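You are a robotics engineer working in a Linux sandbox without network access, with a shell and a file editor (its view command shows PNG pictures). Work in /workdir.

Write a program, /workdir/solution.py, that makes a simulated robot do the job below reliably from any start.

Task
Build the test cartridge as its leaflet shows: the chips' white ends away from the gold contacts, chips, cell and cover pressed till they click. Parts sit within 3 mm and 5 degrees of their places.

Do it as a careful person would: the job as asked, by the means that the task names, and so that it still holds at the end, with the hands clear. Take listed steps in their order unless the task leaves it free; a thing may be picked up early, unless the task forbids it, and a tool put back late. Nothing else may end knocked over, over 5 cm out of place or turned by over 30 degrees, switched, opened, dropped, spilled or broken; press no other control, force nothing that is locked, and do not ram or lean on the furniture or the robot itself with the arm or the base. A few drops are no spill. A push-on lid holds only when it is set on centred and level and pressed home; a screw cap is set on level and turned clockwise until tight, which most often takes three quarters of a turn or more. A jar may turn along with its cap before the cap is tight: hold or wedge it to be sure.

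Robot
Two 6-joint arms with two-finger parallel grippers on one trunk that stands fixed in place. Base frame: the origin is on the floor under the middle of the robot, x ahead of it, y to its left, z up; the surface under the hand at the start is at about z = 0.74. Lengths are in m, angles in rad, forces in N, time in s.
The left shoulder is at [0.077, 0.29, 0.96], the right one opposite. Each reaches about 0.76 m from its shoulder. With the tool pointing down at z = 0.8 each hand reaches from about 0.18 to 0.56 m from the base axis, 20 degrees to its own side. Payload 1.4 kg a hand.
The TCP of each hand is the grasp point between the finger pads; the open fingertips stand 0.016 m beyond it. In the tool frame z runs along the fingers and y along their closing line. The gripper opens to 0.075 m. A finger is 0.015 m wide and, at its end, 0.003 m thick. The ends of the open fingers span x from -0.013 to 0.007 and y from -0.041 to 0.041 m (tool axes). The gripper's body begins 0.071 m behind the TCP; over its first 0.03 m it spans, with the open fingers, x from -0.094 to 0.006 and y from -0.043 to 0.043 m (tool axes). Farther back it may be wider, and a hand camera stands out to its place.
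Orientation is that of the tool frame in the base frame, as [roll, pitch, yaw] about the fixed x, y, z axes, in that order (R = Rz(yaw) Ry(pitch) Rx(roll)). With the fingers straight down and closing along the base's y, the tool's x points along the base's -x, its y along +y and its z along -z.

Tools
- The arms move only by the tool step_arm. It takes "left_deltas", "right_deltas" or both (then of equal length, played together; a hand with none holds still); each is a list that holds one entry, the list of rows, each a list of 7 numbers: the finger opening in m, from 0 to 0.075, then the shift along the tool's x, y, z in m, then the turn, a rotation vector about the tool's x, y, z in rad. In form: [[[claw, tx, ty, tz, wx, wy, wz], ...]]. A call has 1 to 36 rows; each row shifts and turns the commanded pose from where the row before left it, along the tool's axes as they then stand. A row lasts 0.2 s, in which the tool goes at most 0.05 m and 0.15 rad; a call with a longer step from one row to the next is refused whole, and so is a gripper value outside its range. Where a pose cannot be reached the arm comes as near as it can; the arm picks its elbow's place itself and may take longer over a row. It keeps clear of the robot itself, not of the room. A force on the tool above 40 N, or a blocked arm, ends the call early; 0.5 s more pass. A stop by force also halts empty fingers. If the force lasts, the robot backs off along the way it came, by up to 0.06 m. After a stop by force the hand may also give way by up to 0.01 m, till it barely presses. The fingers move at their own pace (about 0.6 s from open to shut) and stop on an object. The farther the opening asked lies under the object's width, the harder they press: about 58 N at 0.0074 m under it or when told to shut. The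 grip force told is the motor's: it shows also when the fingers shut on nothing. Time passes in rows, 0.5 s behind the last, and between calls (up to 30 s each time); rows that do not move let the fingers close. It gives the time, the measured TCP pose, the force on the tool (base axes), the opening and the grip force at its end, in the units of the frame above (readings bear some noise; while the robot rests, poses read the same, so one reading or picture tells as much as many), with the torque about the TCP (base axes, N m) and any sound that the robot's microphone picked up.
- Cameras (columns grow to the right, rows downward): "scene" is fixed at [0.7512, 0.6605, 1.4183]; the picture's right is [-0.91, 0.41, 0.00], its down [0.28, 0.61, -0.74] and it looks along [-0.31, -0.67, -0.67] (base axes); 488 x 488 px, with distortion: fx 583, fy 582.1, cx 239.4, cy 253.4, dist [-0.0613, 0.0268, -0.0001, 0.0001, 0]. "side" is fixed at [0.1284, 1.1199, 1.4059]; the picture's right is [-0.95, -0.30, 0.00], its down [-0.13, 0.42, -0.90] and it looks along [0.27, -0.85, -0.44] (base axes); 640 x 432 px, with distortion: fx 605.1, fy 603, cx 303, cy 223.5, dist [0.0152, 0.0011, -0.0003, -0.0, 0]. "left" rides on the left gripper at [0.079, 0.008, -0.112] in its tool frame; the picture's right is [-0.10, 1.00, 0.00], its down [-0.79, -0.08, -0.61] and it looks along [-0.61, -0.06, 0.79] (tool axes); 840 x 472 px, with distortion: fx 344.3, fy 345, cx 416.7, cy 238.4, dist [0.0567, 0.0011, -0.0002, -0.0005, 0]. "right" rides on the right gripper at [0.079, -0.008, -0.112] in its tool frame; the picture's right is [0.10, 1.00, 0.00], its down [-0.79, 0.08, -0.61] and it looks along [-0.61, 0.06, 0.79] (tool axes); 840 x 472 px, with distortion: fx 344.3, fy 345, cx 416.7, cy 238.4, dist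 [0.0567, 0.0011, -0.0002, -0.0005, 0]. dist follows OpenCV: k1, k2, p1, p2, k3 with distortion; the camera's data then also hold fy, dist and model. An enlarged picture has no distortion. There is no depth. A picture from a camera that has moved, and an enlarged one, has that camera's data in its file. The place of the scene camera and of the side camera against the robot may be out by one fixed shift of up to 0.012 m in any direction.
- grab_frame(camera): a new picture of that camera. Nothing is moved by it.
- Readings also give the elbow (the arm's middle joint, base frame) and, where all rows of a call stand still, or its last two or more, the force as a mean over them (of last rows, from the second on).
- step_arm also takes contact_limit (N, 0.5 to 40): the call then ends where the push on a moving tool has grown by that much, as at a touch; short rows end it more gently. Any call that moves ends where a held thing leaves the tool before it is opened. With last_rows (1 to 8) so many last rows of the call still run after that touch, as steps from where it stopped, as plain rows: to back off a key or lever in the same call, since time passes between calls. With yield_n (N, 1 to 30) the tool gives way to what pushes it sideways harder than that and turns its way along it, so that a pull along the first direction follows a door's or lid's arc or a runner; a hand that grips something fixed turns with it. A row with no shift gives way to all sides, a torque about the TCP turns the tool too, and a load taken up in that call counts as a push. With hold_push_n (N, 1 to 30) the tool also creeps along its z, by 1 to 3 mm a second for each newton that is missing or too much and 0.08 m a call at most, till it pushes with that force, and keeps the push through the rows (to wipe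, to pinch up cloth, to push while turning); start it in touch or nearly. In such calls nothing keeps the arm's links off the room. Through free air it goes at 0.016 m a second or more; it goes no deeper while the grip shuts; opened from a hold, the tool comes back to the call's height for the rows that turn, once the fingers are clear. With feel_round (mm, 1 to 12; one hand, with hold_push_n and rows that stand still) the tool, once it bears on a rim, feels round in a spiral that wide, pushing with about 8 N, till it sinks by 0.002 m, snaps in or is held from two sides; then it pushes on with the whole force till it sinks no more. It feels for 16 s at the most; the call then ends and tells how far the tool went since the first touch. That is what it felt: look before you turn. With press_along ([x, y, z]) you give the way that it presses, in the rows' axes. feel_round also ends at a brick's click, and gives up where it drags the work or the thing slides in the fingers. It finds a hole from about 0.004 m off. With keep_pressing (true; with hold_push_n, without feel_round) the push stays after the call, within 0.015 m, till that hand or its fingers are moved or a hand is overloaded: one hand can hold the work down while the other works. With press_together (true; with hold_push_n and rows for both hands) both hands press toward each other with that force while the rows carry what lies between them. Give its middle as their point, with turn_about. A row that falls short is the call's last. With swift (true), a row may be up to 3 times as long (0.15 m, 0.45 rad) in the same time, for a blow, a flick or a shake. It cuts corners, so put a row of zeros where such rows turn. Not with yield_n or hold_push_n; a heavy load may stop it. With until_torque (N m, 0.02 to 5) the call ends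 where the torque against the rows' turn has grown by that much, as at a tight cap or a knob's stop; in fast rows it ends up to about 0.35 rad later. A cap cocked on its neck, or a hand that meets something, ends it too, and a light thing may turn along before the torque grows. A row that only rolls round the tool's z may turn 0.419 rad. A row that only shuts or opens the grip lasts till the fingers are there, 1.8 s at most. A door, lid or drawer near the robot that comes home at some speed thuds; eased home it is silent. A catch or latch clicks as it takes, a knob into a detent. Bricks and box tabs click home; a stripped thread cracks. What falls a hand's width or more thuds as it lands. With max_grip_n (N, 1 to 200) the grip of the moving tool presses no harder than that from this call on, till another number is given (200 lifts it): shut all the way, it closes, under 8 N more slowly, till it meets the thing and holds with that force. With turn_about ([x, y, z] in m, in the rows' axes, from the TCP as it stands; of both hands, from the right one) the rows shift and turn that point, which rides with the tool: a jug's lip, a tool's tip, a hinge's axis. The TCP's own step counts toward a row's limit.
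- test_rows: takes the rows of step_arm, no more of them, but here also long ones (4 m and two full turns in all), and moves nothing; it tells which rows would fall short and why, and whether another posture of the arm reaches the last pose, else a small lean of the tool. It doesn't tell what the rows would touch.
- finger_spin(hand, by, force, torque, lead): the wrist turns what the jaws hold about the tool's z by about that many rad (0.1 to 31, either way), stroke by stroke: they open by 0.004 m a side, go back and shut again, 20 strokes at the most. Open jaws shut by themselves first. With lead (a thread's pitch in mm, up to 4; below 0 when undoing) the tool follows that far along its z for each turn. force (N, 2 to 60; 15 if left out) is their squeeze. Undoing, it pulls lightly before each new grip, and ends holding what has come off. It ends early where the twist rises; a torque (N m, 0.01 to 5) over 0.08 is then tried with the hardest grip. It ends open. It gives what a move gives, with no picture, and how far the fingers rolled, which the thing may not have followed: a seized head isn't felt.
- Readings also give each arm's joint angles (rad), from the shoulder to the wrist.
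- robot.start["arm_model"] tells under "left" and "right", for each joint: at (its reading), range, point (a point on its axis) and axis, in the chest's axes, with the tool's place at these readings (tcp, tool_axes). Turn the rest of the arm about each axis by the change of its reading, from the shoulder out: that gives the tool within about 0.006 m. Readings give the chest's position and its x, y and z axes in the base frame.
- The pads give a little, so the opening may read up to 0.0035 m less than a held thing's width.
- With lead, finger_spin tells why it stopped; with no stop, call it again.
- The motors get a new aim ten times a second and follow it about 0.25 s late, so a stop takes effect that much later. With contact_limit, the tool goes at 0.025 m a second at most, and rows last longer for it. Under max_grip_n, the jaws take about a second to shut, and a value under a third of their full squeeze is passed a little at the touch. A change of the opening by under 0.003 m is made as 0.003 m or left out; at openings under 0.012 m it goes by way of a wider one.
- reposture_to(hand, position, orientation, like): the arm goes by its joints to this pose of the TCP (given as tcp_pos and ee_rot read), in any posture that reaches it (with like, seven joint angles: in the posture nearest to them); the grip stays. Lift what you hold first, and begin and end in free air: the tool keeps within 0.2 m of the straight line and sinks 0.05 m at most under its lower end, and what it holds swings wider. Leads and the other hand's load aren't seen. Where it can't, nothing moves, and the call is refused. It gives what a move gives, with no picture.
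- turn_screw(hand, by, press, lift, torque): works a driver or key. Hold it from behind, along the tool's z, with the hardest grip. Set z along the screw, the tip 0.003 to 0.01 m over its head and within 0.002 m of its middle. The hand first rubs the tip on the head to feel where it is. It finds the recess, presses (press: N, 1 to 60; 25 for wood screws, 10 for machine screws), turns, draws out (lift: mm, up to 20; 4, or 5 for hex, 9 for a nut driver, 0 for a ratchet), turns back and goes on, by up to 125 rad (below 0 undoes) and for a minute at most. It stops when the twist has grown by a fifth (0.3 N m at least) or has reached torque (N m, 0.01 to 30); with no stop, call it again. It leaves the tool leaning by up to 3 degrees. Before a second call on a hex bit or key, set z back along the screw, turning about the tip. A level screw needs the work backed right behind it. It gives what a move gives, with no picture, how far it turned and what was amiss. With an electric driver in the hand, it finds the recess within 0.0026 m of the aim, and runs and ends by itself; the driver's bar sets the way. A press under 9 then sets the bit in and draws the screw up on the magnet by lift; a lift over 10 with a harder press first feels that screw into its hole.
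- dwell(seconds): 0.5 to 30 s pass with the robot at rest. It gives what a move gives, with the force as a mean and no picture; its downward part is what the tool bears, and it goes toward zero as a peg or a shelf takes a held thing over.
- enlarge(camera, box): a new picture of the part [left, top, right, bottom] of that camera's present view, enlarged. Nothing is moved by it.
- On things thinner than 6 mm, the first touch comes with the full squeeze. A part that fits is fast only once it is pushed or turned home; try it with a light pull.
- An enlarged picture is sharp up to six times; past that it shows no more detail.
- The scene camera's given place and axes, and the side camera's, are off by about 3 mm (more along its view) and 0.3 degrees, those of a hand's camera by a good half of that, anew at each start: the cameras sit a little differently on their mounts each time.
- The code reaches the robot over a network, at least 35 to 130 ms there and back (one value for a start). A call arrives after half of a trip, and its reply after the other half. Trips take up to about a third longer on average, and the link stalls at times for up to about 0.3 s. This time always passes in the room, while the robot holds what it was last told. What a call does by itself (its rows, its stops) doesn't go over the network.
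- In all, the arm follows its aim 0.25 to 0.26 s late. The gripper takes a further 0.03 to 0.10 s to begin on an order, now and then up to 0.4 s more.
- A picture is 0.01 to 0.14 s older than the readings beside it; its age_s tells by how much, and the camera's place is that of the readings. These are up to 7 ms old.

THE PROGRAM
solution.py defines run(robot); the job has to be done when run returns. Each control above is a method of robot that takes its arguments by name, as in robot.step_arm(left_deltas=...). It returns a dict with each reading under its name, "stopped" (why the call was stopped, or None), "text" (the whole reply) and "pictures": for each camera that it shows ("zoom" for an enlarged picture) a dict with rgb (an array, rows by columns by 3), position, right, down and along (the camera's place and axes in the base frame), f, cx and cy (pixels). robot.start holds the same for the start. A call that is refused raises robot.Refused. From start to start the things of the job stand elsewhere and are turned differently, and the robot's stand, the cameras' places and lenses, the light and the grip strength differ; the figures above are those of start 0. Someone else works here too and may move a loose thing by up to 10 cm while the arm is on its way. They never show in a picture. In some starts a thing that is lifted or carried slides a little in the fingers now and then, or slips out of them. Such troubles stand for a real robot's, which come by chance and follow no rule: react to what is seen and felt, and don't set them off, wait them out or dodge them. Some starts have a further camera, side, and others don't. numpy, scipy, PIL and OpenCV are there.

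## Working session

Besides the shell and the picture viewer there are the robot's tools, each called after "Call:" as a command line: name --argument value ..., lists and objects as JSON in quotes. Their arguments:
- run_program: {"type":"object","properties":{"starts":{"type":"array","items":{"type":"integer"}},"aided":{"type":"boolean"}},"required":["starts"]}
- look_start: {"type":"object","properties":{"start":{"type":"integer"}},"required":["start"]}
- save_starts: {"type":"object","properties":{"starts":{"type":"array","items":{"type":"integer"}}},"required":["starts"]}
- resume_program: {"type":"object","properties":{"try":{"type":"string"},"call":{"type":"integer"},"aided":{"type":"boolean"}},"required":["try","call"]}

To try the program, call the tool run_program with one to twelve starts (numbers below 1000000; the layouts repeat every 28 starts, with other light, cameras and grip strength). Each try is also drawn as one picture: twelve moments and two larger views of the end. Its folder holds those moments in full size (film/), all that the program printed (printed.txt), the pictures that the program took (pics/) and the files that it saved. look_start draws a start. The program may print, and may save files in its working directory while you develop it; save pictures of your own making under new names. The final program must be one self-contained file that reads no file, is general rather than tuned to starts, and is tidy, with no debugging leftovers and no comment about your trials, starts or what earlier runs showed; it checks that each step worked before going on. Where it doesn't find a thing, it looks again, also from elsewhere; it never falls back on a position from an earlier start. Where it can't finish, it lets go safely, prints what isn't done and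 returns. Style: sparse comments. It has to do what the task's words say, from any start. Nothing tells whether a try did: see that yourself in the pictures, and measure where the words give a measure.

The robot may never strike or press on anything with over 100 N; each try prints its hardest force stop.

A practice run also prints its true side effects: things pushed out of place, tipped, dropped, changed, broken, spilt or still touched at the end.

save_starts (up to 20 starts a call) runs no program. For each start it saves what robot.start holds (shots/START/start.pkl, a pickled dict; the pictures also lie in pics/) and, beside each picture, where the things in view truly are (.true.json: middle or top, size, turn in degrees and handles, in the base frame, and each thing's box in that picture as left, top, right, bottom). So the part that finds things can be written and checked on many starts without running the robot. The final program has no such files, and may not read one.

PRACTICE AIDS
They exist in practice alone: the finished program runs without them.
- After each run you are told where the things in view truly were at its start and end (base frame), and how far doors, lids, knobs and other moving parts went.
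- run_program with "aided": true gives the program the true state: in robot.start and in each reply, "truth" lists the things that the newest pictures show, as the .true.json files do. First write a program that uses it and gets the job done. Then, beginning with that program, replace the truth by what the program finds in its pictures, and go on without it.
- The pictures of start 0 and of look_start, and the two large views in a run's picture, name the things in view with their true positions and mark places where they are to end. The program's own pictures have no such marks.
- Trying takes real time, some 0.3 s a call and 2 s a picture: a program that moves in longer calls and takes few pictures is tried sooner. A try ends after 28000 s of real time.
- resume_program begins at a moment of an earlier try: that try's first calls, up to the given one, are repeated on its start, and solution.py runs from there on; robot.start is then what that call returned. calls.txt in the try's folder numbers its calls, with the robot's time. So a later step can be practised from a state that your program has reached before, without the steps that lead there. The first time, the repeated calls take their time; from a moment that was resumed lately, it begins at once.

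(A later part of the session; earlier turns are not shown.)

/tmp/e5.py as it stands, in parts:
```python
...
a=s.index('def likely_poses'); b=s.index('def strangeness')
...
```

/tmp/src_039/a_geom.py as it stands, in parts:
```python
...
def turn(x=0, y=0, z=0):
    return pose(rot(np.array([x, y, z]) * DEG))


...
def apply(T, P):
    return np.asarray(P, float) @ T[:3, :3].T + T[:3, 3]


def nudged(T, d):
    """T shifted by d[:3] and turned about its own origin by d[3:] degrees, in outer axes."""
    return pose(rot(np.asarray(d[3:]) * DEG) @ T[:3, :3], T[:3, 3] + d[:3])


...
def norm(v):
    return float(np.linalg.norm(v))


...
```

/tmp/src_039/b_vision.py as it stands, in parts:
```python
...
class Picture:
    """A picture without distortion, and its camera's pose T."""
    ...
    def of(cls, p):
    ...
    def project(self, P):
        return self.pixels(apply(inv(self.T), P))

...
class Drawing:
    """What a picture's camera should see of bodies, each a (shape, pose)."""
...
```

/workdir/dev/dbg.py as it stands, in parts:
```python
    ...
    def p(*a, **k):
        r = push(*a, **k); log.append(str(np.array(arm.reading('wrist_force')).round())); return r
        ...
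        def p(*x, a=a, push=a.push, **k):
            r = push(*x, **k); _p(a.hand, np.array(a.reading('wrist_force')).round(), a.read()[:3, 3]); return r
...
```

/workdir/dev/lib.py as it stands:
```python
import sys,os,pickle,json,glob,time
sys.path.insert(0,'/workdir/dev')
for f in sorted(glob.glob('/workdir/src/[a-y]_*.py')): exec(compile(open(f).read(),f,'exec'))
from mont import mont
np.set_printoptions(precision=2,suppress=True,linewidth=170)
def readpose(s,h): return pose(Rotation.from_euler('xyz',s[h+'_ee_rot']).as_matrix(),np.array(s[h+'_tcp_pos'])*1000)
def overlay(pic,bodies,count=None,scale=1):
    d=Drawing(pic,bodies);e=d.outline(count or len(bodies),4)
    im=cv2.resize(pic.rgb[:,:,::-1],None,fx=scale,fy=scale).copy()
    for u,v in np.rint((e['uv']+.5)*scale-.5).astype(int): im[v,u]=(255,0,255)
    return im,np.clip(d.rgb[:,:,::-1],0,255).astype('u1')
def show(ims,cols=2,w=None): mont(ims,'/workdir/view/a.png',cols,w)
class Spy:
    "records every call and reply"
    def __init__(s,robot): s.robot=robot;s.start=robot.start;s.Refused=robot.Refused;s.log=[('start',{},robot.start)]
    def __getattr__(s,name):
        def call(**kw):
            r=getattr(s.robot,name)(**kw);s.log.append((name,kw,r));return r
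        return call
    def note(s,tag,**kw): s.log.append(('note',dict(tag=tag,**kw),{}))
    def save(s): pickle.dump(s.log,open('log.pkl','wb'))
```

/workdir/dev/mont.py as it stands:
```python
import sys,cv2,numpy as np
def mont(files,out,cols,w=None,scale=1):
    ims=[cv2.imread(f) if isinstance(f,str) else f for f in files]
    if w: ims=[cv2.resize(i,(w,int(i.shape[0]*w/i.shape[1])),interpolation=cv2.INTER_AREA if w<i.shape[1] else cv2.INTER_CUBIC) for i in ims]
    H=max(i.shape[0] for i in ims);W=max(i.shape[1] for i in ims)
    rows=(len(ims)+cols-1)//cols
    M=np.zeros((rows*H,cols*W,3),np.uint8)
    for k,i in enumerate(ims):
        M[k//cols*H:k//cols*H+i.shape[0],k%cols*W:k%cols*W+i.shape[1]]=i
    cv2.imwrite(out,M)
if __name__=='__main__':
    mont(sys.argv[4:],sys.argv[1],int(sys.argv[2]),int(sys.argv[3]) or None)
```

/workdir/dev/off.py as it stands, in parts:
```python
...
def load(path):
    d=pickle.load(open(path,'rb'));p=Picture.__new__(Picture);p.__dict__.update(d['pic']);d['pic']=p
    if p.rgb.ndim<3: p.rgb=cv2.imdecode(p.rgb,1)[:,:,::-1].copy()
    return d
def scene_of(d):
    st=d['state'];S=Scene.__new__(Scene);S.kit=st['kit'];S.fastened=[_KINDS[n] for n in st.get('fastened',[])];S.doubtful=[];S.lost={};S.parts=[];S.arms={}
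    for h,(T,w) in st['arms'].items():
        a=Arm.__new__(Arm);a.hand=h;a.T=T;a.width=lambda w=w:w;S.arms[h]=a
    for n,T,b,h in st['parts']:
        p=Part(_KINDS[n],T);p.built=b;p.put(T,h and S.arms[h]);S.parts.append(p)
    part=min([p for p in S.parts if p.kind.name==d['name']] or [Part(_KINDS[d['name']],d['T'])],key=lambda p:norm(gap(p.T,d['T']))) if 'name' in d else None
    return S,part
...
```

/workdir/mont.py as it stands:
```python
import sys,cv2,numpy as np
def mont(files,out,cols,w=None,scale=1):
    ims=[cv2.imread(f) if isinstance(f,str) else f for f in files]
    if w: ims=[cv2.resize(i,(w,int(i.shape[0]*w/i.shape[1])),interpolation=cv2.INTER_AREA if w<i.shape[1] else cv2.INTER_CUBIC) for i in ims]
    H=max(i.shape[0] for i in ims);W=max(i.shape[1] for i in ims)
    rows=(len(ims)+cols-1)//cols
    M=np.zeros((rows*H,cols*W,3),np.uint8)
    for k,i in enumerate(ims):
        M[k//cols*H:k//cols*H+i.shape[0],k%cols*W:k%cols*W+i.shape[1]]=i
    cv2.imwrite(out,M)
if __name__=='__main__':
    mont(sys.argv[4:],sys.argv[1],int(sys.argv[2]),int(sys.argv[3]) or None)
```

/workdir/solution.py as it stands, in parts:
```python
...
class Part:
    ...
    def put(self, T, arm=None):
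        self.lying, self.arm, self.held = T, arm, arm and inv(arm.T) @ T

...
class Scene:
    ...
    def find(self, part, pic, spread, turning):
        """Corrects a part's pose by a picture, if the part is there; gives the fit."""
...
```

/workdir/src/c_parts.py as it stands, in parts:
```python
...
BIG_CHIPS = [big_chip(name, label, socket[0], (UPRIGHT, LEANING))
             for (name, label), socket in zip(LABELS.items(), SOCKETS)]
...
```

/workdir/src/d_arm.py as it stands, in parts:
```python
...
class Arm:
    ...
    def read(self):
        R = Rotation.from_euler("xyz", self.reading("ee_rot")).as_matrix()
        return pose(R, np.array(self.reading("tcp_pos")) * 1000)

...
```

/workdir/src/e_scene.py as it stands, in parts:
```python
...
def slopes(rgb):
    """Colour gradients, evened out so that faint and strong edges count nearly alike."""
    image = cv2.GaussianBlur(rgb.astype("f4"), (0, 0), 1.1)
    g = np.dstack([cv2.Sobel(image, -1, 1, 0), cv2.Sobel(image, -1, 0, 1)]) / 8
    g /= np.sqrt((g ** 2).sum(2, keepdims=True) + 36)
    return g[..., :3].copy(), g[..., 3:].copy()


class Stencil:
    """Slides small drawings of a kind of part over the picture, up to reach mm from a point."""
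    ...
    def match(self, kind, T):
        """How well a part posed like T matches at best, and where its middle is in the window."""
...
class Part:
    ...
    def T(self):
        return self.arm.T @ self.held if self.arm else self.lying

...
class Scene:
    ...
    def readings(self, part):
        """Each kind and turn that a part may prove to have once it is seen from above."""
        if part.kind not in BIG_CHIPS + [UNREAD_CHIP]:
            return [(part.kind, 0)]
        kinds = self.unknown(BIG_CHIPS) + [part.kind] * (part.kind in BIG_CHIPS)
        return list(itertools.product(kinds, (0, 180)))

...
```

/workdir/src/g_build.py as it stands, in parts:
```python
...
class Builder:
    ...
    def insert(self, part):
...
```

```bash
cd /workdir && cat dev/dbg.py | head -150; cat dev/off.py
```

```text
# ======== development tail: tracing
import time as _time, pickle as _pickle, traceback as _tb
np.set_printoptions(precision=1, suppress=True, linewidth=200)
_S = dict(calls=0, k=0, t0=_time.time(), depth=0, b=None)
_print = print
def _p(*a): _print(f"[{_S['calls']:3d}]" + '  ' * _S['depth'], *a, file=open('log.txt', 'a'))
def print(*a): _p(*a); _print(f"[{_S['calls']}]", *a)
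def _overlay(pic, bodies):
    d = Drawing(pic, bodies); e = d.outline(len(bodies), 4); im = pic.rgb[:, :, ::-1].copy()
    for u, v in np.rint(e['uv']).astype(int): im[v, u] = (255, 0, 255)
    return im
def _snap(pic, tag, extra=()):
    sc = _S['b'].scene; im = _overlay(pic, sc.bodies() + list(extra))
    cv2.putText(im, f"{_S['calls']} {tag}", (5, 22), 0, .7, (255, 0, 255), 2)
    _S['k'] += 1; cv2.imwrite(f"o{_S['calls']:03d}_{_S['k'] % 10}.jpg", im)
def _dump(tag, **kw):
    _pickle.dump({k: (dict(v.__dict__, rgb=cv2.imencode('.jpg', v.rgb[:, :, ::-1], [1, 95])[1]) if isinstance(v, Picture) else v) for k, v in kw.items()}, open(f"d{_S['calls']:03d}_{tag}.pkl", 'wb'))
def _state():
    sc = _S['b'].scene
    return dict(kit=sc.kit, fastened=[k.name for k in sc.fastened], parts=[(p.kind.name, p.T, p.built, p.arm and p.arm.hand) for p in sc.parts], arms={h: (a.T, a.width()) for h, a in sc.arms.items()})
def _wrap(cls, name):
    def deco(f):
        old = getattr(cls, name)
        setattr(cls, name, lambda self, *a, **k: f(old, self, *a, **k))
    return deco
def _desc(T): return f"{T[:3,3]} yaw {heading(T) if T[2,2]>0 else np.arctan2(-T[0,1],T[1,1])/DEG:.0f} tilt {tilt(T):.0f}"
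@_wrap(Link, 'call')
def _(old, self, control, **kw):
    t = _time.time(); r = old(self, control, **kw); _S['calls'] += 1; _S[control] = _S.get(control, 0) + _time.time() - t
    for l in r['text'].split('\n'):
        if l.startswith('heard'): _p('***', l)
        elif control in ('step_arm', 'reposture_to') and not re.match(r'((left|right)_(tcp_pos|ee_rot|wrist_force|ft_torque|gripper_width|grip_force|joint angles|elbow|mean force)|chest \w+|time_s|\w+ joints allow a turn.*): [-\[\]\d., e]*$', l): _p('TEXT', l[:330])
    if control == 'reposture_to': _p('RESTATE')
    if r.get('stopped'): _p('STOP', r['stopped'][:90])
    return r
@_wrap(Builder, '__init__')
def _(old, self, robot): _S['b'] = self; old(self, robot)
@_wrap(Arm, 'calibrate')
def _(old, self):
    m = self.mount; old(self); _p('mount', self.hand, self.mount[:3, 3] - m[:3, 3])
@_wrap(Scene, 'find_kit')
def _(old, self, pic=None):
    old(self, pic); _p('kit', None if self.kit is None else _desc(self.kit) + ' %.1f' % heading(self.kit))
_fit = fit_pose
def fit_pose(*a, **k):
    _S['fit'] = _fit(*a, **k); return _S['fit']
@_wrap(Scene, 'look')
def _(old, self, arm, focus=None, on_board=False, slack=0):
    T = arm.T; pic = old(self, arm, focus, on_board, slack); f = _S['fit']; d = gap(T, arm.T); _S['look'] = f; _S['pic'] = _S['wide'] = pic
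    if focus is None and (not f.sure(.6) or norm(d[:3]) > 4 or slack and norm(d[:3]) > 1.5) or f.points > 25 and not f.sure(.5) or norm(d[:3]) > 4 and focus is not None:
        _p('look' + ' again' * bool(slack), arm.hand, 'wide' if focus is None else 'zoom', d, '%.2f' % f.score, f.points); _snap(pic, 'look')
    return pic
@_wrap(Scene, 'fit')
def _(old, self, *a):
    _S['pfit'] = old(self, *a); return _S['pfit']
@_wrap(Scene, 'find')
def _(old, self, part, pic, spread, turning):
    T = part.T; st = _state(); f = old(self, part, pic, spread, turning); ok = f.sure(); _S['pic'] = pic
    if not f.sure(.62) or norm(gap(T, f.T)[:3]) > 4 or norm(gap(T, f.T)[3:]) > 6:
        _p('find', part.kind.name, ok, gap(T, f.T), '%.2f' % f.score, f.points); _snap(pic, 'find', [(part.kind.shape, part.T)])
    _dump('find', pic=pic, state=st, name=part.kind.name, T=T, spread=spread, turning=turning, result=(f.T, f.score, f.points))
    return f
@_wrap(Scene, 'read_chip')
def _(old, self, part, pic, spread, turning):
    T, k = part.T, part.kind; _dump('read', pic=pic, state=_state(), name=k.name, T=T, spread=spread, turning=turning); ok = old(self, part, pic, spread, turning)
    if not ok or k is not part.kind or norm(gap(T, part.T)) > 5: _p('read', ok, k.name, '->', part.kind.name, gap(T, part.T)); _snap(pic, 'read')
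    return ok
@_wrap(Scene, 'identify')
def _(old, self, pic, kinds, spot):
    t = _time.time(); st = _state(); ok = old(self, pic, kinds, spot)
    _p('identify', kinds[0].name, spot, ok, '(%.1fs)' % (_time.time() - t)); _snap(pic, 'identify')
    _dump('ident', pic=pic, state=st, kinds=[k.name for k in kinds], spot=spot)
    return ok
@_wrap(Scene, 'add')
def _(old, self, part): old(self, part); _p('FOUND', part.kind.name, _desc(part.T))
@_wrap(Scene, 'search')
def _(old, self, arm, kinds, patience):
    _p('search', arm.hand, _desc(arm.T)); old(self, arm, kinds, patience); _S['pic'] = _S['wide']; _snap(_S['pic'], 'searched')
    _dump('wide', pic=_S['pic'], state=_state())
@_wrap(Builder, 'home')
def _(old, self, arm, now, target, marks, back, tolerance, observe):
    log = []
    def obs():
        observe(); log.append(gap(target(), now()))
    try: return old(self, arm, now, target, marks, back, tolerance, obs)
    finally:
        _p('home', len(log), ' '.join(str(g[:3]) for g in log[:-1]), log[-1] if log else '', 'look %.2f' % _S['look'].score); _snap(_S['pic'], 'home')
@_wrap(Builder, 'misfit')
def _(old, self, part):
    m = old(self, part)
    if m[0] < 8 and m != _S.get('m'): _p('misfit', np.array(m), gap(self.scene.seat(part.kind), part.T)); _snap(_S['pic'], 'misfit')
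    _S['m'] = m
    return m
@_wrap(Builder, 'close_on')
def _(old, self, arm, part, G, width, back):
    _p('close', arm.hand, 'w', width, _desc(part.T @ G))
    try: old(self, arm, part, G, width, back)
    finally: _p('gripped %.1f' % arm.width(), gap(part.T @ G, arm.T)); _snap(_S['pic'], 'gripped')
@_wrap(Builder, 'bear_down')
def _(old, self, arm, part, force):
    log, push = [], arm.push
    def p(*a, **k):
        r = push(*a, **k); log.append(str(np.array(arm.reading('wrist_force')).round())); return r
    arm.push = p; f0 = np.array(arm.reading('wrist_force')).round(); T0 = arm.T
    try: old(self, arm, part, force); ok = part.clicked
    finally: del arm.push
    _p('bear', ok, f0, *log, 'grip %.0f' % arm.reading('grip_force'), _desc(T0))
@_wrap(Builder, 'pull_free')
def _(old, self, part):
    arms = self.arms.values()
    for a in arms:
        def p(*x, a=a, push=a.push, **k):
            r = push(*x, **k); _p(a.hand, np.array(a.reading('wrist_force')).round(), a.read()[:3, 3]); return r
        a.push = p
    try: old(self, part)
    finally:
        for a in arms: del a.push
_KINDS = {k.name: k for k in sum(STEPS, []) + [UNREAD_CHIP]}
def _save():
    b = _S['b']; sc = b.scene
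    if _S.get('saved') == _S['calls']: return
    _S['saved'] = _S['calls']
    if not _S.get('start'): _S['start'] = 1; _pickle.dump(b.link.robot.start if not _S.get('resumed') else _S['resumed'], open('start.pkl', 'wb'))
    _pickle.dump(dict(kit=sc.kit, fastened=[k.name for k in sc.fastened], parked=[a.hand for a in b.parked], readings={k: v for k, v in b.link.readings.items() if k != 'pictures'},
        parts=[(p.kind.name, p.lying, p.built, p.arm and p.arm.hand, p.held) for p in sc.parts],
        arms={h: dict(T=a.T, aim=a.aim, claw=a.claw, mount=a.mount, drift=a.drift, err=dict(a.error.__dict__)) for h, a in sc.arms.items()}), open(f"s{_S['calls']:03d}.pkl", 'wb'))
def _restore(robot, folder, call):
    class R:
        start = _pickle.load(open(f'/workdir/runs/{folder}/start.pkl', 'rb'))
        def __getattr__(s, n): return getattr(robot, n)
    _S['resumed'] = R.start; b = Builder(R()); st = _pickle.load(open(f'/workdir/runs/{folder}/s{call:03d}.pkl', 'rb')); sc = b.scene
    b.link.readings.update(st['readings']); sc.kit = st['kit']; sc.fastened = [_KINDS[n] for n in st.get('fastened', [])]; b.parked = {b.arms[h] for h in st['parked']}; _S['calls'] = call
    for h, d in st['arms'].items():
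        a = b.arms[h]; a.error.__dict__.update(d.pop('err')); a.__dict__.update(d); a.drift = np.r_[a.drift, 0, 0, 0][:6]
    for name, T, built, h, held in st['parts']:
        p = Part(_KINDS[name], T); p.built, p.arm, p.held = built, h and b.arms[h], held
        (sc.fastened.append(p.kind) if built and p.kind.presses else sc.parts.append(p))
    return b
def _trace(name):
    @_wrap(Builder, name)
    def _(old, self, *a, **k):
        _save(); part = a[0] if a and isinstance(a[0], Part) else None
        _p(name.upper(), *([part.kind.name, _desc(part.T)] if part else []), 't=%.0f real=%.0f' % (self.link.readings['time_s'], _time.time() - _S['t0'])); _S['depth'] += 1
        try: return old(self, *a, **k)
        finally:
            _S['depth'] -= 1
for _n in ('inspect', 'dislodge', 'pull_free', 'pick', 'lay_down', 'hand_over', 'insert', 'press', 'recover', 'set_aside'): _trace(_n)
_DUMP = False
"offline: a Builder restored from a saved state"
from lib import *
exec(open('/workdir/dev/dbg.py').read().split('_DUMP = False')[0].split('@_wrap(Link')[0])
src=open('/workdir/dev/dbg.py').read()
exec(src[src.index('_KINDS ='):src.index('def _trace')])
def desc(G):
    lean=np.arcsin(np.clip(G[2,0],-1,1))/DEG
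    return 'yaw%4d lean%4d'%(np.arctan2(-G[0,1],G[1,1])/DEG,-lean)
def restore(folder,call): return _restore(None,folder,call)
np.set_printoptions(precision=2,suppress=True,linewidth=170)
def load(path):
    d=pickle.load(open(path,'rb'));p=Picture.__new__(Picture);p.__dict__.update(d['pic']);d['pic']=p
    if p.rgb.ndim<3: p.rgb=cv2.imdecode(p.rgb,1)[:,:,::-1].copy()
    return d
def scene_of(d):
    st=d['state'];S=Scene.__new__(Scene);S.kit=st['kit'];S.fastened=[_KINDS[n] for n in st.get('fastened',[])];S.doubtful=[];S.lost={};S.parts=[];S.arms={}
    for h,(T,w) in st['arms'].items():
        a=Arm.__new__(Arm);a.hand=h;a.T=T;a.width=lambda w=w:w;S.arms[h]=a
    for n,T,b,h in st['parts']:
        p=Part(_KINDS[n],T);p.built=b;p.put(T,h and S.arms[h]);S.parts.append(p)
    part=min([p for p in S.parts if p.kind.name==d['name']] or [Part(_KINDS[d['name']],d['T'])],key=lambda p:norm(gap(p.T,d['T']))) if 'name' in d else None
    return S,part
def others_of(st,but=None):
    B=[(KIT,st['kit'])]+[(_KINDS[n].shape,T) for n,T,b,h in st['parts'] if n!=but]
    for T,w in st['arms'].values(): B+=finger_bodies(T,w)+[(PALM,T)]
    return B
def refit(d,shape=None,T=None,spread=2,turning=4):
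    k=_KINDS[d['name']];m=shift(*k.middle);T=d['T'] if T is None else T
    f=fit_pose([d['pic']],[(shape or k.shape,inv(m))],T@m,variance(spread,spread,turning,turning),others_of(d['state'],d['name']),[r for r in (12,6,3) if r<=2.5*spread]+[1.5,.8,.5]);f.T=f.T@inv(m);return f
__all__=[k for k in list(globals()) if not k.startswith('__')]
```

```bash
cd /workdir && sed -n 50,75p runs/048_start63/log.txt | cut -c1-200; rm -f view/a.png; python mont.py view/a.png 2 640 runs/048_start63/o167_0.jpg runs/048_start63/o169_1.jpg runs/048_start63/o171_2.jpg runs/048_start63/o172_3.jpg
```

```text
[123]   home 2 [0.6 2.4 1.8] [ 0.2 -0.2  0.6 -0.1 -0.   0.4] look 0.95
[126]   gripped 35.7 [-0.6 -0.6 -0.2 -0.3  0.1  0.3]
[128] INSERT memory chip [553.8 317.7 765. ] yaw 14 tilt 0 t=168 real=328
[139]   home 4 [0.3 1.3 2.1] [-0.7  0.1  0.3] [0.9 0.7 0.2] [ 0.1  0.4  0.   0.  -0.2 -0.2] look 0.82
[141]   misfit [0.3 4.8 0.3] [-0.1  0.1  4.8  0.  -0.3 -0.4]
[144]   *** heard: snap
[147]   bear True [-5.  2.  6.] [ 3. -0. 13.] [ 0.  0. 14.] grip 45 [514.5  74.9 785.5] yaw -89 tilt 160
[150] misfit [0.2 0.9 0.5] [ 0.2  0.   0.9 -0.5  0.1 -0.2]
[150] PICK big chip [403.6  78.3 750.6] yaw -67 tilt 180 t=194 real=390
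[153]   close left w 15.8 [403.3  78.9 755. ] yaw -68 tilt 169
[157]   home 2 [1.1 0.5 0.5] [-0.  -0.4  0.9 -0.1 -0.1  0.1] look 0.85
[160]   gripped 15.1 [ 0.6 -1.  -0.4  0.2 -0.   0.1]
[162] HAND_OVER big chip [403.1  78.3 761.7] yaw -68 tilt 179 t=208 real=414
[167]   look right wide [0. 0. 0. 0. 0. 0.] 0.25 52
[169]   look again right wide [0. 0. 0. 0. 0. 0.] 0.23 47
[171]   read False big chip -> big chip [0. 0. 0. 0. 0. 0.]
[172]   read False big chip -> big chip [0. 0. 0. 0. 0. 0.]
[172] Trouble: the chip's label cannot be read
[172] RECOVER t=224 real=446
[176]   SET_ASIDE big chip [371.2 -22.  870.8] yaw 18 tilt 98 t=233 real=456
[178]     TEXT stopped in row 17 (left hand): the force on the tool changed by as much as was asked; the commanded pose now lies on the row's line, as far along as the tool got
[178]     STOP stopped in row 17 (left hand): the force on the tool changed by as much as was asked; the 
[181] kit [525.6  73.5 751. ] yaw 0 tilt 0 0.3
[183] RESTATE
[184] search right [332.3 -31.5 904.4] yaw 0 tilt 175
[185] look right wide [-0.6  6.7 -0.7  1.6 -0.8  4.6] 0.84 693
```

View /workdir/view/a.png

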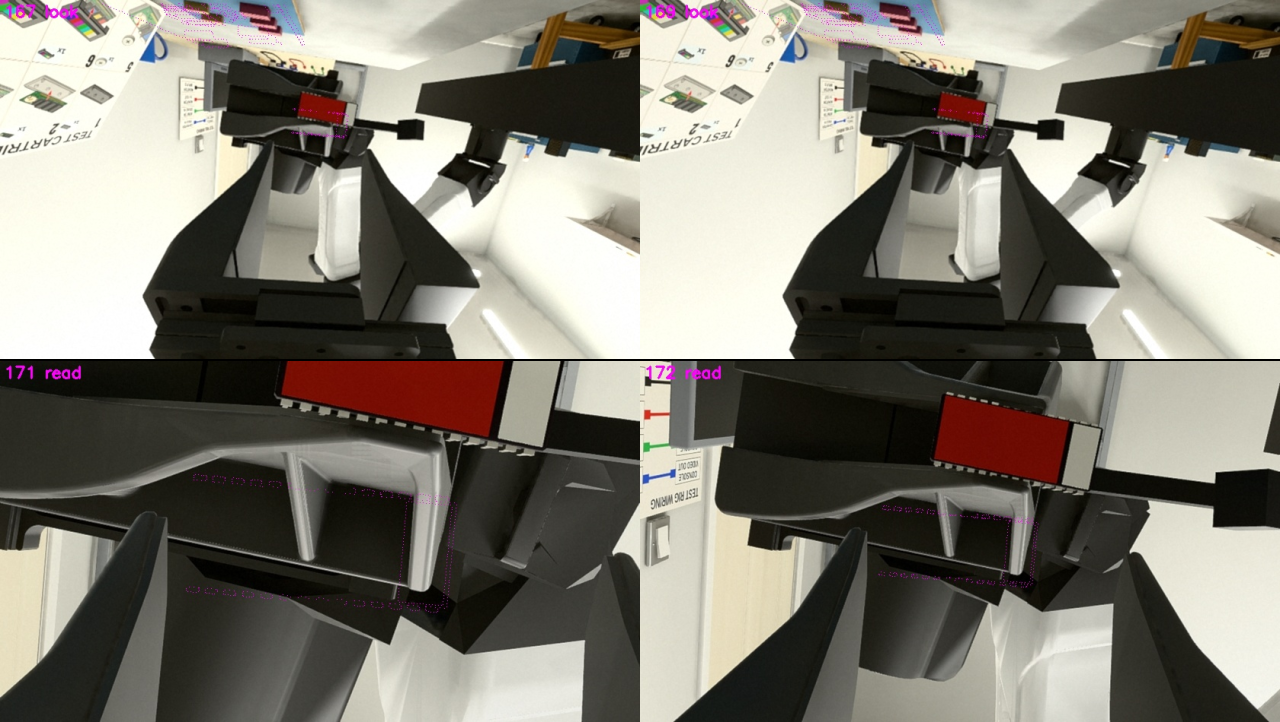

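```bash
cd /tmp && cat > t1.py <<'E'
import sys; sys.path.insert(0,'/workdir/dev')
from off import *
out=sys.stdout.write
d=load('/workdir/runs/048_start63/d172_read.pkl')
S,part=scene_of(d); pic=d['pic']
middle=part.middle()
st=Stencil(pic,part.kind,middle,35)
out(f"{st.usable} {st.window.w} {st.window.h} {st.stamp.w} {st.stamp.h}\n")
for kind,yaw in S.readings(part):
    b,uv=st.match(kind,part.T@turn(z=yaw)); out(f"{kind.name} {yaw} {b:.2f} {uv} expected {st.window.project(middle)}\n")
cv2.imwrite('/workdir/view/a.png',cv2.resize(st.window.rgb[:,:,::-1],None,fx=4,fy=4))
E
rm -f /workdir/view/a.png; python t1.py; cat /workdir/dev/lib.py | head -20; sed -n 1,80p /workdir/src/b_vision.py
```

```text
True 153 108 130 130
program chip 0 9.82 [76.19 49.21] expected [76.19 55.07]
program chip 180 7.18 [115.19  49.21] expected [76.19 55.07]
import sys,os,pickle,json,glob,time
sys.path.insert(0,'/workdir/dev')
for f in sorted(glob.glob('/workdir/src/[a-y]_*.py')): exec(compile(open(f).read(),f,'exec'))
from mont import mont
np.set_printoptions(precision=2,suppress=True,linewidth=170)
def readpose(s,h): return pose(Rotation.from_euler('xyz',s[h+'_ee_rot']).as_matrix(),np.array(s[h+'_tcp_pos'])*1000)
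def overlay(pic,bodies,count=None,scale=1):
    d=Drawing(pic,bodies);e=d.outline(count or len(bodies),4)
    im=cv2.resize(pic.rgb[:,:,::-1],None,fx=scale,fy=scale).copy()
    for u,v in np.rint((e['uv']+.5)*scale-.5).astype(int): im[v,u]=(255,0,255)
    return im,np.clip(d.rgb[:,:,::-1],0,255).astype('u1')
def show(ims,cols=2,w=None): mont(ims,'/workdir/view/a.png',cols,w)
class Spy:
    "records every call and reply"
    def __init__(s,robot): s.robot=robot;s.start=robot.start;s.Refused=robot.Refused;s.log=[('start',{},robot.start)]
    def __getattr__(s,name):
        def call(**kw):
            r=getattr(s.robot,name)(**kw);s.log.append((name,kw,r));return r
        return call
    def note(s,tag,**kw): s.log.append(('note',dict(tag=tag,**kw),{}))
# ---------------------------------------------------------------- polygon models

def ring(x, y, r, z, n=12, start=0):
    a = start * DEG + np.arange(n) * 2 * np.pi / n
    return np.c_[x + r * np.cos(a), y + r * np.sin(a), np.full(n, z)]


def rect(x0, x1, y0, y1, z):
    (x0, x1), (y0, y1) = sorted((x0, x1)), sorted((y0, y1))
    return np.array([[x0, y0, z], [x1, y0, z], [x1, y1, z], [x0, y1, z]], float)


class Shape:
    """Coloured quads. A quad's weight tells how far its edges are trusted; 0 only hides."""

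    METAL = (150, 145, 135)  # mirrors its surroundings, so it may look lighter or darker than them

    def __init__(self):
        self.quads, self.colours, self.weights, self.below = [], [], [], 0

    def face(self, P, colour, weight=1.0):
        for k in range(1, len(P) - 1, 2):
            self.quads.append(np.array([P[0], P[k], P[k + 1], P[min(k + 2, len(P) - 1)]], float))
            self.colours.append(colour)
            self.weights.append(weight)

    def walls(self, low, high, colour, weight=0.5):
        for k in range(len(low)):
            self.face([low[k - 1], low[k], high[k], high[k - 1]], colour, weight)

    def loft(self, low, high, colour, weight=0.5):
        self.walls(low, high, colour, weight)
        self.face(high, colour, weight)
        self.face(low[::-1], colour, weight)

    def box(self, x0, x1, y0, y1, z0, z1, colour, weight=0.5):
        self.loft(rect(x0, x1, y0, y1, z0), rect(x0, x1, y0, y1, z1), colour, weight)

    def patch(self, x0, x1, y0, y1, z, colour, weight=1.0):
        self.face(rect(x0, x1, y0, y1, z), colour, weight)

    def ground(self):
        """The quads so far are drawn behind what sinks a little into them."""
        self.below = len(self.quads)

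    def done(self):
        self.quads = np.array(self.quads)
        self.setback = np.where(np.arange(len(self.quads)) < self.below, 1.05, 1)
        self.colours = np.array(self.colours, np.float32)
        self.weights = np.array(self.weights, float)
        self.shiny = (self.colours == self.METAL).all(1)
        return self


# ---------------------------------------------------------------- pictures and model fitting

class Picture:
    """A picture without distortion, and its camera's pose T."""

    def __init__(self, rgb, fx, fy, cx, cy, T):
        self.rgb, self.fx, self.fy, self.cx, self.cy, self.T = rgb, fx, fy, cx, cy, T
        self.h, self.w = rgb.shape[:2]
        self.camera, self.anchored = None, False

    @classmethod
    def of(cls, p):
        fx, fy, rgb = p["f"], p.get("fy", p["f"]), np.ascontiguousarray(p["rgb"])
        if p.get("dist") is not None:
            K = np.array([[fx, 0, p["cx"]], [0, fy, p["cy"]], [0, 0, 1]])
            crop = 1 + max(0, p["dist"][0]) * 0.8 * (p["cx"] ** 2 + p["cy"] ** 2) / fx ** 2
            fx, fy = fx * crop, fy * crop
            maps = cv2.initUndistortRectifyMap(K, np.array(p["dist"], float), None,
                                               K * [crop, crop, 1], rgb.shape[1::-1], cv2.CV_32F)
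            rgb = cv2.remap(rgb, *maps, cv2.INTER_CUBIC, borderMode=cv2.BORDER_REPLICATE)
        U, _, V = np.linalg.svd(np.array([p["right"], p["down"], p["along"]], float).T)
        return cls(rgb, fx, fy, p["cx"], p["cy"], pose(U @ V, np.array(p["position"]) * 1000))

    def pixels(self, C):
        z = np.maximum(C[..., 2], 1e-3)
        return np.stack([self.cx + self.fx * C[..., 0] / z, self.cy + self.fy * C[..., 1] / z], -1)
```

```bash
cd /workdir && ls runs/048_start63 | grep -v -E "^(o|d|s)[0-9]" ; ls runs/048_start63/pics | wc -l; ls runs/048_start63/pics | head -8;  sed -n 165,174p runs/048_start63/calls.txt | cut -c1-200; sed -n 80,135p src/b_vision.py; df -h /workdir | tail -1
```

```text
calls.txt
film
film.png
log.txt
pics
printed.txt
solution.py
start.pkl
384
000_left.json
000_left.png
000_right.json
000_right.png
000_scene.json
000_scene.png
000_side.json
000_side.png
165 221.0 s step_arm
166 222.1 s step_arm
167 222.3 s grab_frame
168 224.1 s dwell
169 224.2 s grab_frame
170 224.5 s enlarge
171 224.7 s enlarge
172 225.0 s enlarge
173 226.2 s step_arm
174 230.9 s step_arm
        return np.stack([self.cx + self.fx * C[..., 0] / z, self.cy + self.fy * C[..., 1] / z], -1)

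    def project(self, P):
        return self.pixels(apply(inv(self.T), P))

    def shows(self, P, border=0):
        uv = self.project(P)
        return ((uv >= border) & (uv <= [self.w - 1 - border, self.h - 1 - border])).all(-1)

    def rays(self, uv):
        uv = np.asarray(uv, float)
        d = np.stack([(uv[..., 0] - self.cx) / self.fx, (uv[..., 1] - self.cy) / self.fy,
                      np.ones(uv.shape[:-1])], -1)
        return d @ self.T[:3, :3].T

    def on_level(self, uv, z):
        d = self.rays(uv)
        return self.T[:3, 3] + d * ((z - self.T[2, 3]) / np.minimum(d[..., 2], -1e-3))[..., None]

    def cut(self, low, high, scale=1.0):
        """The part between two pixel corners, made smaller by scale; None if there is none."""
        u0, v0 = np.clip(low, 0, [self.w, self.h]).astype(int)
        u1, v1 = np.clip(high, 0, [self.w, self.h]).astype(int)
        w, h = int((u1 - u0) * scale), int((v1 - v0) * scale)
        if min(w, h) < 12:
            return None
        su, sv = w / (u1 - u0), h / (v1 - v0)
        rgb = cv2.resize(self.rgb[v0:v1, u0:u1], (w, h), interpolation=cv2.INTER_AREA)
        return Picture(rgb, self.fx * su, self.fy * sv, (self.cx - u0 + 0.5) * su - 0.5,
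                       (self.cy - v0 + 0.5) * sv - 0.5, self.T)


def spread(counts):
    """For counts [2, 3]: owners [0, 0, 1, 1, 1] and ranks [0, 1, 0, 1, 2]."""
    owner = np.repeat(np.arange(len(counts)), counts)
    return owner, np.arange(len(owner)) - (np.cumsum(counts) - counts)[owner]


class Drawing:
    """What a picture's camera should see of bodies, each a (shape, pose)."""

    BACKDROP = (175, 170, 160)

    def __init__(self, pic, bodies):
        self.pic = pic
        view = inv(pic.T)
        Q = np.concatenate([apply(view @ T, s.quads) for s, T in bodies])
        body, _ = spread(np.array([len(s.quads) for s, _ in bodies]))
        n = np.cross(Q[:, 2] - Q[:, 0], Q[:, 3] - Q[:, 1])
        n /= np.linalg.norm(n, axis=1, keepdims=True) + 1e-12
        far = (n * Q[:, 0]).sum(1)
        uv = pic.pixels(Q)
        behind = (Q[..., 2] < 5).any(1)
        inside = ((uv.max(1) > 0) & (uv.min(1) < [pic.w, pic.h])).all(1)
        keep = (far < -1e-6) & (Q[..., 2] > 5).any(1) & (inside | behind)
        self.Q, self.body = Q[keep], body[keep]
/dev/vda        252G   13G   70G  15% /
```

```bash
cd /tmp && ls /workdir/runs/048_start63/pics | grep -E "^1(6[5-9]|7[0-3])"; cat > t1.py <<'E'
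import sys; sys.path.insert(0,'/workdir/dev')
from off import *
out=sys.stdout.write
d=load('/workdir/runs/048_start63/d171_read.pkl')
S,part=scene_of(d)
fs=sorted(glob.glob('/workdir/runs/048_start63/pics/170_*.json')); out(str(fs)+'\n')
j=json.load(open(fs[0])); out(str(j)[:600]+'\n')
E
python t1.py
```

```text
[]Traceback (most recent call last):
  File "/tmp/t1.py", line 7, in <module>
    j=json.load(open(fs[0])); out(str(j)[:600]+'\n')
                     ~~^^^
IndexError: list index out of range
```

```bash
cd /workdir; ls runs/048_start63/pics | sed -n '170,215p' | grep png | tr '\n' ' '; grep -c -E "grab_frame|enlarge" runs/048_start63/calls.txt; head -170 runs/048_start63/calls.txt | grep -c -E "grab_frame|enlarge"; ls runs/048_start63/pics | grep png | tail -3
```

```text
190_zoom.png 193_right.png 195_right.png 196_zoom.png 197_zoom.png 198_zoom.png 209_scene.png 213_right.png 216_right.png 217_zoom.png 220_left.png 221_zoom.png 224_zoom.png 226_zoom.png 228_zoom.png 231_zoom.png 233_zoom.png 237_right.png 239_right.png 240_zoom.png 241_zoom.png 243_zoom.png 245_zoom.png 188
84
452_zoom.png
454_zoom.png
462_zoom.png
```

```bash
cd /workdir; ls runs/048_start63/pics | sed -n '150,180p' | grep png | tr '\n' ' '; cat runs/048_start63/pics/196_zoom.json | tr -d ' \n' | cut -c1-500
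```

```text
160_zoom.png 162_zoom.png 164_zoom.png 174_zoom.png 177_left.png 178_zoom.png 180_zoom.png 182_zoom.png 184_zoom.png 187_zoom.png 190_zoom.png 193_right.png 195_right.png 196_zoom.png 197_zoom.png 198_zoom.png {"position":[0.3595,-0.2411,0.8483],"right":[-0.9976,0.0589,-0.0363],"down":[-0.0508,-0.2677,0.9622],"along":[0.047,0.9617,0.27],"f":622.7,"cx":400.3,"cy":392.9,"age_s":0.023}
```

```bash
cd /tmp && cat > t1.py <<'E'
import sys; sys.path.insert(0,'/workdir/dev')
from off import *
out=sys.stdout.write
d=load('/workdir/runs/048_start63/d171_read.pkl')
S,part=scene_of(d)
j=json.load(open('/workdir/runs/048_start63/pics/196_zoom.json'))
j['rgb']=cv2.imread('/workdir/runs/048_start63/pics/196_zoom.png')[:,:,::-1]
pic=Picture.of(j); pic.T=d['pic'].T
middle=part.middle()
st=Stencil(pic,part.kind,middle,35)
out(f"{st.usable} {st.window.w} {st.window.h} {st.stamp.w} {st.stamp.h}\n")
for kind,yaw in S.readings(part):
    b,uv=st.match(kind,part.T@turn(z=yaw)); out(f"{kind.name} {yaw} {b:.2f} {uv} expected {st.window.project(middle)}\n")
a,b=overlay(pic,[(part.kind.shape,part.T)])
show([a,cv2.resize(st.window.rgb[:,:,::-1],None,fx=4,fy=4)],2,640)
E
rm -f /workdir/view/a.png; python t1.py
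```

```text
True 153 138 129 130
program chip 0 14.31 [95.06 44.43] expected [76.31 76.84]
program chip 180 9.18 [85.06 43.43] expected [76.31 76.84]
```

View /workdir/view/a.png

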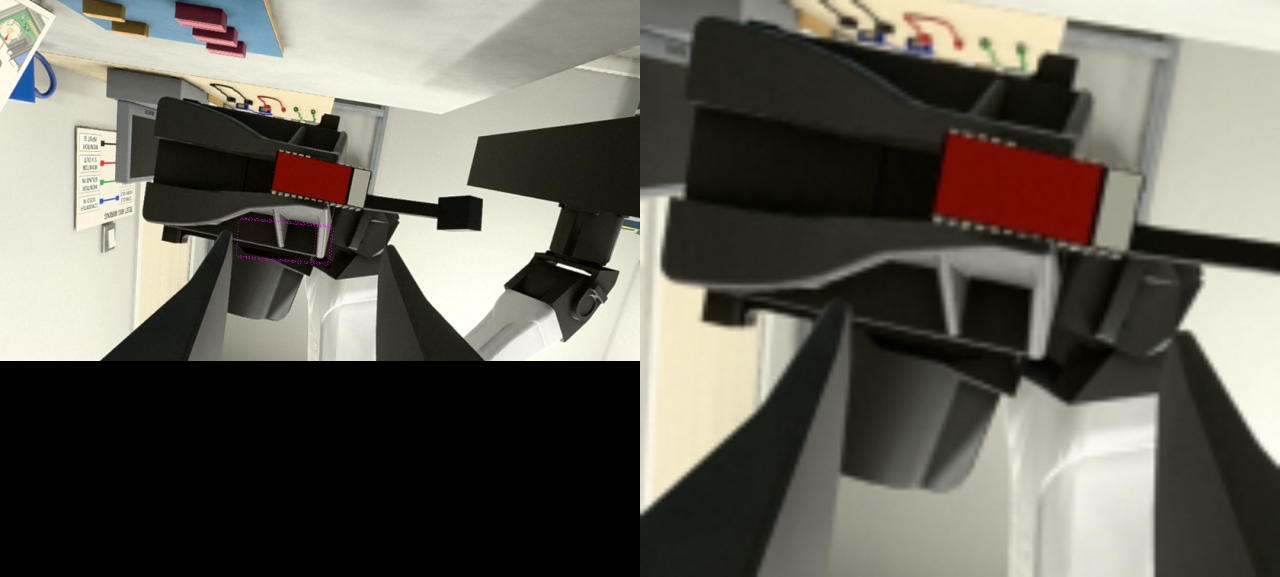

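```bash
cd /tmp && ls /workdir/runs/048_start63/ | grep -E "^d1[67]"; grep -n "find_holder" /workdir/runs/048_start63/solution.py; cat > t1.py <<'E'
import sys; sys.path.insert(0,'/workdir/dev')
from off import *
out=sys.stdout.write
for f in sorted(glob.glob('/workdir/runs/048_start63/d1[67]*.pkl'))[:6]:
    d=load(f); out(f"{f[-14:]} {d['T'][:3,3]} {d.get('result',[np.eye(4)])[0][:3,3]}\n")
d0=load(sorted(glob.glob('/workdir/runs/048_start63/d16*find.pkl'))[-1])
d=load('/workdir/runs/048_start63/d171_read.pkl')
S,part=scene_of(d)
part.put(d0['result'][0],part.arm)
j=json.load(open('/workdir/runs/048_start63/pics/196_zoom.json'))
j['rgb']=cv2.imread('/workdir/runs/048_start63/pics/196_zoom.png')[:,:,::-1]
pic=Picture.of(j); pic.T=d['pic'].T
middle=part.middle()
st=Stencil(pic,part.kind,middle,35)
out(f"{st.usable} {st.window.w} {st.window.h} {st.stamp.w} {st.stamp.h}\n")
for kind,yaw in S.readings(part):
    b,uv=st.match(kind,part.T@turn(z=yaw)); out(f"{kind.name} {yaw} {b:.2f} {uv} expected {st.window.project(middle)}\n")
E
python t1.py
```

```text
d162_find.pkl
d164_find.pkl
d171_read.pkl
d172_read.pkl
1314:    def find_holder(self, part, pic):
1968:        self.scene.find_holder(part, taker.shoot(part.around(40)))
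/d162_find.pkl [402.8   78.4  761.36] [403.08  78.26 761.7 ]
/d164_find.pkl [370.79 -45.38 861.81] [370.8  -45.36 861.81]
/d171_read.pkl [378.74 -49.99 876.9 ] [0. 0. 0.]
/d172_read.pkl [378.74 -49.99 876.9 ] [0. 0. 0.]
True 153 153 129 129
program chip 0 13.06 [65.05 96.05] expected [76.3 76.3]
program chip 180 9.73 [33.05 60.05] expected [76.3 76.3]
```

```bash
cd /tmp && cat > mk.py <<'E'
import sys; sys.path.insert(0,'/workdir/dev')
from off import *
import re
out=sys.stdout.write
cases=[]
for run in sorted(glob.glob('/workdir/runs/0[34]*_start*')):
    if not os.path.exists(run+'/log.txt') or not os.path.isdir(run+'/pics'): continue
    log=open(run+'/log.txt').read()
    calls=[l.split()[-1] for l in open(run+'/calls.txt') if l[0].isdigit() or l.strip()[0].isdigit()]
    pngs=sorted(p for p in os.listdir(run+'/pics') if p.endswith('.png') and not p.startswith('000_'))
    shots=[i+1 for i,c in enumerate(calls) if c in('grab_frame','enlarge')]
    if len(shots)!=len(pngs): continue
    for m in re.finditer(r'\[ *(\d+)\] *HAND_OVER',log):
        c0=int(m.group(1))
        dumps=sorted((int(os.path.basename(f)[1:4]),f) for f in glob.glob(run+'/d*_find.pkl')+glob.glob(run+'/d*_read.pkl'))
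        dumps=[(c,f) for c,f in dumps if c>c0][:6]
        try:
            ds=[load(f) for c,f in dumps]
        except Exception as e: continue
        giver=ds[0]['pic'].camera
        tk=[(c,d) for (c,f),d in zip(dumps,ds) if d['pic'].camera!=giver]
        if len(tk)<2: continue
        c1,d1=tk[0]
        wide=max(s for s in shots if s<c1 and calls[s-1]=='grab_frame')
        png=run+'/pics/'+pngs[shots.index(wide)]
        fin=next((d for c,d in tk if 'result' in d),None)
        if fin is None or fin['pic'].camera!=d1['pic'].camera: continue
        j=json.load(open(png[:-3]+'json')); j['rgb']=cv2.imread(png)[:,:,::-1]
        pic=Picture.of(j); pic.T=d1['pic'].T
        cases.append(dict(run=run[14:],call=c0,pic=pic.__dict__,state=d1['state'],name=d1['name'],T=d1['T'],true=fin['T'],true_name=fin['name']))
pickle.dump(cases,open('/tmp/hand.pkl','wb'))
out(f"{len(cases)} "+' '.join(c['run']+':'+c['true_name'] for c in cases)+'\n')
E
python mk.py
```

```text
55 034_start10:picture chip 034_start12:picture chip 034_start13:picture chip 034_start15:memory chip 034_start16:memory chip 034_start16:program chip 039_start0:memory chip 039_start0:picture chip 039_start18:memory chip 039_start18:picture chip 039_start21:program chip 039_start22:program chip 039_start22:memory chip 039_start23:program chip 039_start24:picture chip 039_start26:picture chip 043_start40:picture chip 043_start41:picture chip 043_start42:program chip 043_start43:memory chip 043_start44:program chip 043_start44:memory chip 043_start45:memory chip 043_start45:program chip 043_start46:memory chip 043_start46:picture chip 043_start49:program chip 043_start50:program chip 043_start50:memory chip 043_start51:program chip 047_start52:picture chip 047_start54:picture chip 047_start55:program chip 047_start56:memory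 chip 047_start56:picture chip 047_start57:picture chip 047_start57:program chip 047_start58:program chip 047_start59:picture chip 047_start59:memory chip 047_start61:program chip 047_start70:program chip 048_start63:program chip 048_start64:memory chip 048_start65:picture chip 048_start66:picture chip 048_start68:picture chip 048_start69:picture chip 048_start71:memory chip 048_start72:memory chip 048_start72:program chip 048_start73:memory chip 048_start73:program chip 048_start74:memory chip 048_start74:picture chip
```

```bash
cd /tmp && cat > t2.py <<'E'
import sys; sys.path.insert(0,'/workdir/dev')
from off import *
out=sys.stdout.write
cases=pickle.load(open('/tmp/hand.pkl','rb'))
def maps(self, kind, T):
    drawing, size = Drawing(self.stamp, [(kind.shape, T)]), (self.stamp.w // 2, self.stamp.h // 2)
    rgb = cv2.resize(np.where(drawing.ids[..., None] < 0, self.ground, drawing.rgb), size, interpolation=cv2.INTER_AREA)
    model = slopes(rgb)
    match = sum(cv2.matchTemplate(a, b, cv2.TM_CCORR) for a, b in zip(self.seen, model))/ np.sqrt(1 + np.square(model).sum())
    mine = cv2.resize((drawing.ids >= 0).astype("f4"), size, interpolation=cv2.INTER_AREA)
    a, b = (np.log(x.astype("f4") + 25) for x in (self.window.rgb, rgb))
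    wrong = np.sqrt(cv2.matchTemplate(a, b, cv2.TM_SQDIFF, mask=mine).clip(0) / mine.sum())
    return match, wrong, (self.stamp.project(apply(T, kind.middle)) - 0.5) / 2
rng=np.random.default_rng(0)
W=[0,3,6,10,20,100]; res={w:[] for w in W}
for c in cases:
    p=Picture.__new__(Picture);p.__dict__.update(c['pic'])
    S,part=scene_of(c); true=apply(c['true'],part.kind.middle)
    for rep in range(4):
        v=rng.normal(size=3); v*=rng.uniform(5,25)/norm(v)
        T=nudged(c['true'],np.r_[v,rng.normal(size=3)*4])
        st=Stencil(p,part.kind,apply(T,part.kind.middle),35)
        if not st.usable: out('unusable\n'); continue
        ms=[maps(st,k,T@turn(z=y)) for k in BIG_CHIPS for y in (0,180)]
        for w in W:
            best=max(((cv2.minMaxLoc(m-w*wr)[1],cv2.minMaxLoc(m-w*wr)[3]+o) for m,wr,o in ms),key=lambda x:x[0])
            res[w].append(norm(best[1]-st.window.project(true))*part.kind.radius/26)
    if max(res[10][-4:])>5 or max(res[0][-4:])>5: out(f"{c['run']} {c['call']} {np.array(res[0][-4:])} {np.array(res[10][-4:])}\n")
for w in W: r=np.array(res[w]); out(f"w {w}: n {len(r)} >4mm {(r>4).sum()} >8 {(r>8).sum()} median {np.median(r):.1f}\n")
E
time python t2.py
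```

```text
034_start12 201 [ 7.83 37.42  8.94 39.15] [7.44 2.36 3.38 2.91]
034_start16 140 [0.86 0.45 6.76 1.94] [0.86 0.45 0.37 1.94]
034_start16 213 [0.92 0.3  0.75 2.09] [7.05 0.3  0.75 1.34]
039_start0 119 [ 0.62  0.83  0.74 19.29] [ 0.62  0.83  0.31 19.29]
039_start0 196 [31.29  2.41  2.02  1.53] [1.95 2.41 2.02 1.53]
039_start18 155 [39.12 37.99  2.21 33.4 ] [1.36 0.16 2.21 1.7 ]
039_start21 150 [0.88 7.67 0.64 1.14] [0.88 0.66 0.64 1.14]
039_start22 126 [8.96 2.06 0.36 1.54] [1.14 2.06 0.36 0.82]
039_start22 298 [ 0.81  2.59 32.04 38.87] [0.84 1.83 0.65 2.04]
039_start23 182 [31.79  1.86  1.93  2.61] [1.01 0.78 1.93 1.33]
043_start40 151 [ 0.96  1.35  0.97 21.42] [0.62 0.79 0.97 1.53]
043_start41 149 [34.44  2.08  2.23  1.69] [2.5  1.34 2.1  1.69]
043_start44 133 [7.12 8.18 6.97 7.39] [1.68 8.18 6.97 7.39]
043_start44 208 [ 6.86  1.25  2.93 41.2 ] [7.07 0.82 2.75 2.77]
043_start51 170 [ 1.87  0.79 28.81  2.22] [1.87 0.79 0.41 0.46]
047_start56 195 [15.81 38.26 32.35  1.36] [0.89 1.21 2.65 0.57]
047_start57 129 [ 0.95 34.49  2.33  1.21] [1.18 0.57 2.33 1.21]
047_start57 205 [7.83 7.9  1.44 0.58] [7.83 7.73 0.66 0.58]
047_start58 151 [7.8  1.38 6.39 6.57] [2.25 2.08 6.39 7.35]
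047_start70 206 [ 2.59 28.54  1.64 31.08] [2.59 1.96 1.02 1.24]
048_start63 201 [25.45  1.53  8.37  8.15] [0.77 0.57 1.41 1.52]
048_start64 144 [36.78  2.24  7.78  7.32] [2.24 2.06 7.56 7.12]
048_start65 212 [53.15 48.6  44.32 45.55] [1.5  1.4  0.86 0.77]
048_start68 169 [7.16 2.5  0.32 0.77] [7.16 1.78 0.32 1.02]
048_start69 120 [32.44  2.22  2.22  3.37] [2.18 2.99 1.14 3.37]
048_start72 128 [1.26 3.29 0.63 5.99] [1.26 2.52 0.63 5.99]
048_start72 211 [7.22 0.73 7.51 6.74] [7.22 0.31 7.39 6.59]
048_start73 119 [ 0.5  15.4   0.37  1.52] [ 0.5  14.78  0.37  1.52]
048_start73 195 [0.91 1.22 8.66 0.76] [0.42 0.96 1.68 0.76]
048_start74 94 [ 1.11  0.97 31.52  0.76] [1.11 0.97 1.53 0.76]
w 0: n 220 >4mm 55 >8 35 median 1.5
w 3: n 220 >4mm 35 >8 15 median 1.3
w 6: n 220 >4mm 23 >8 6 median 1.2
w 10: n 220 >4mm 20 >8 3 median 1.1
w 20: n 220 >4mm 15 >8 0 median 1.1
w 100: n 220 >4mm 10 >8 0 median 0.8
real	0m19.349s
user	0m19.191s
sys	0m0.279s
```

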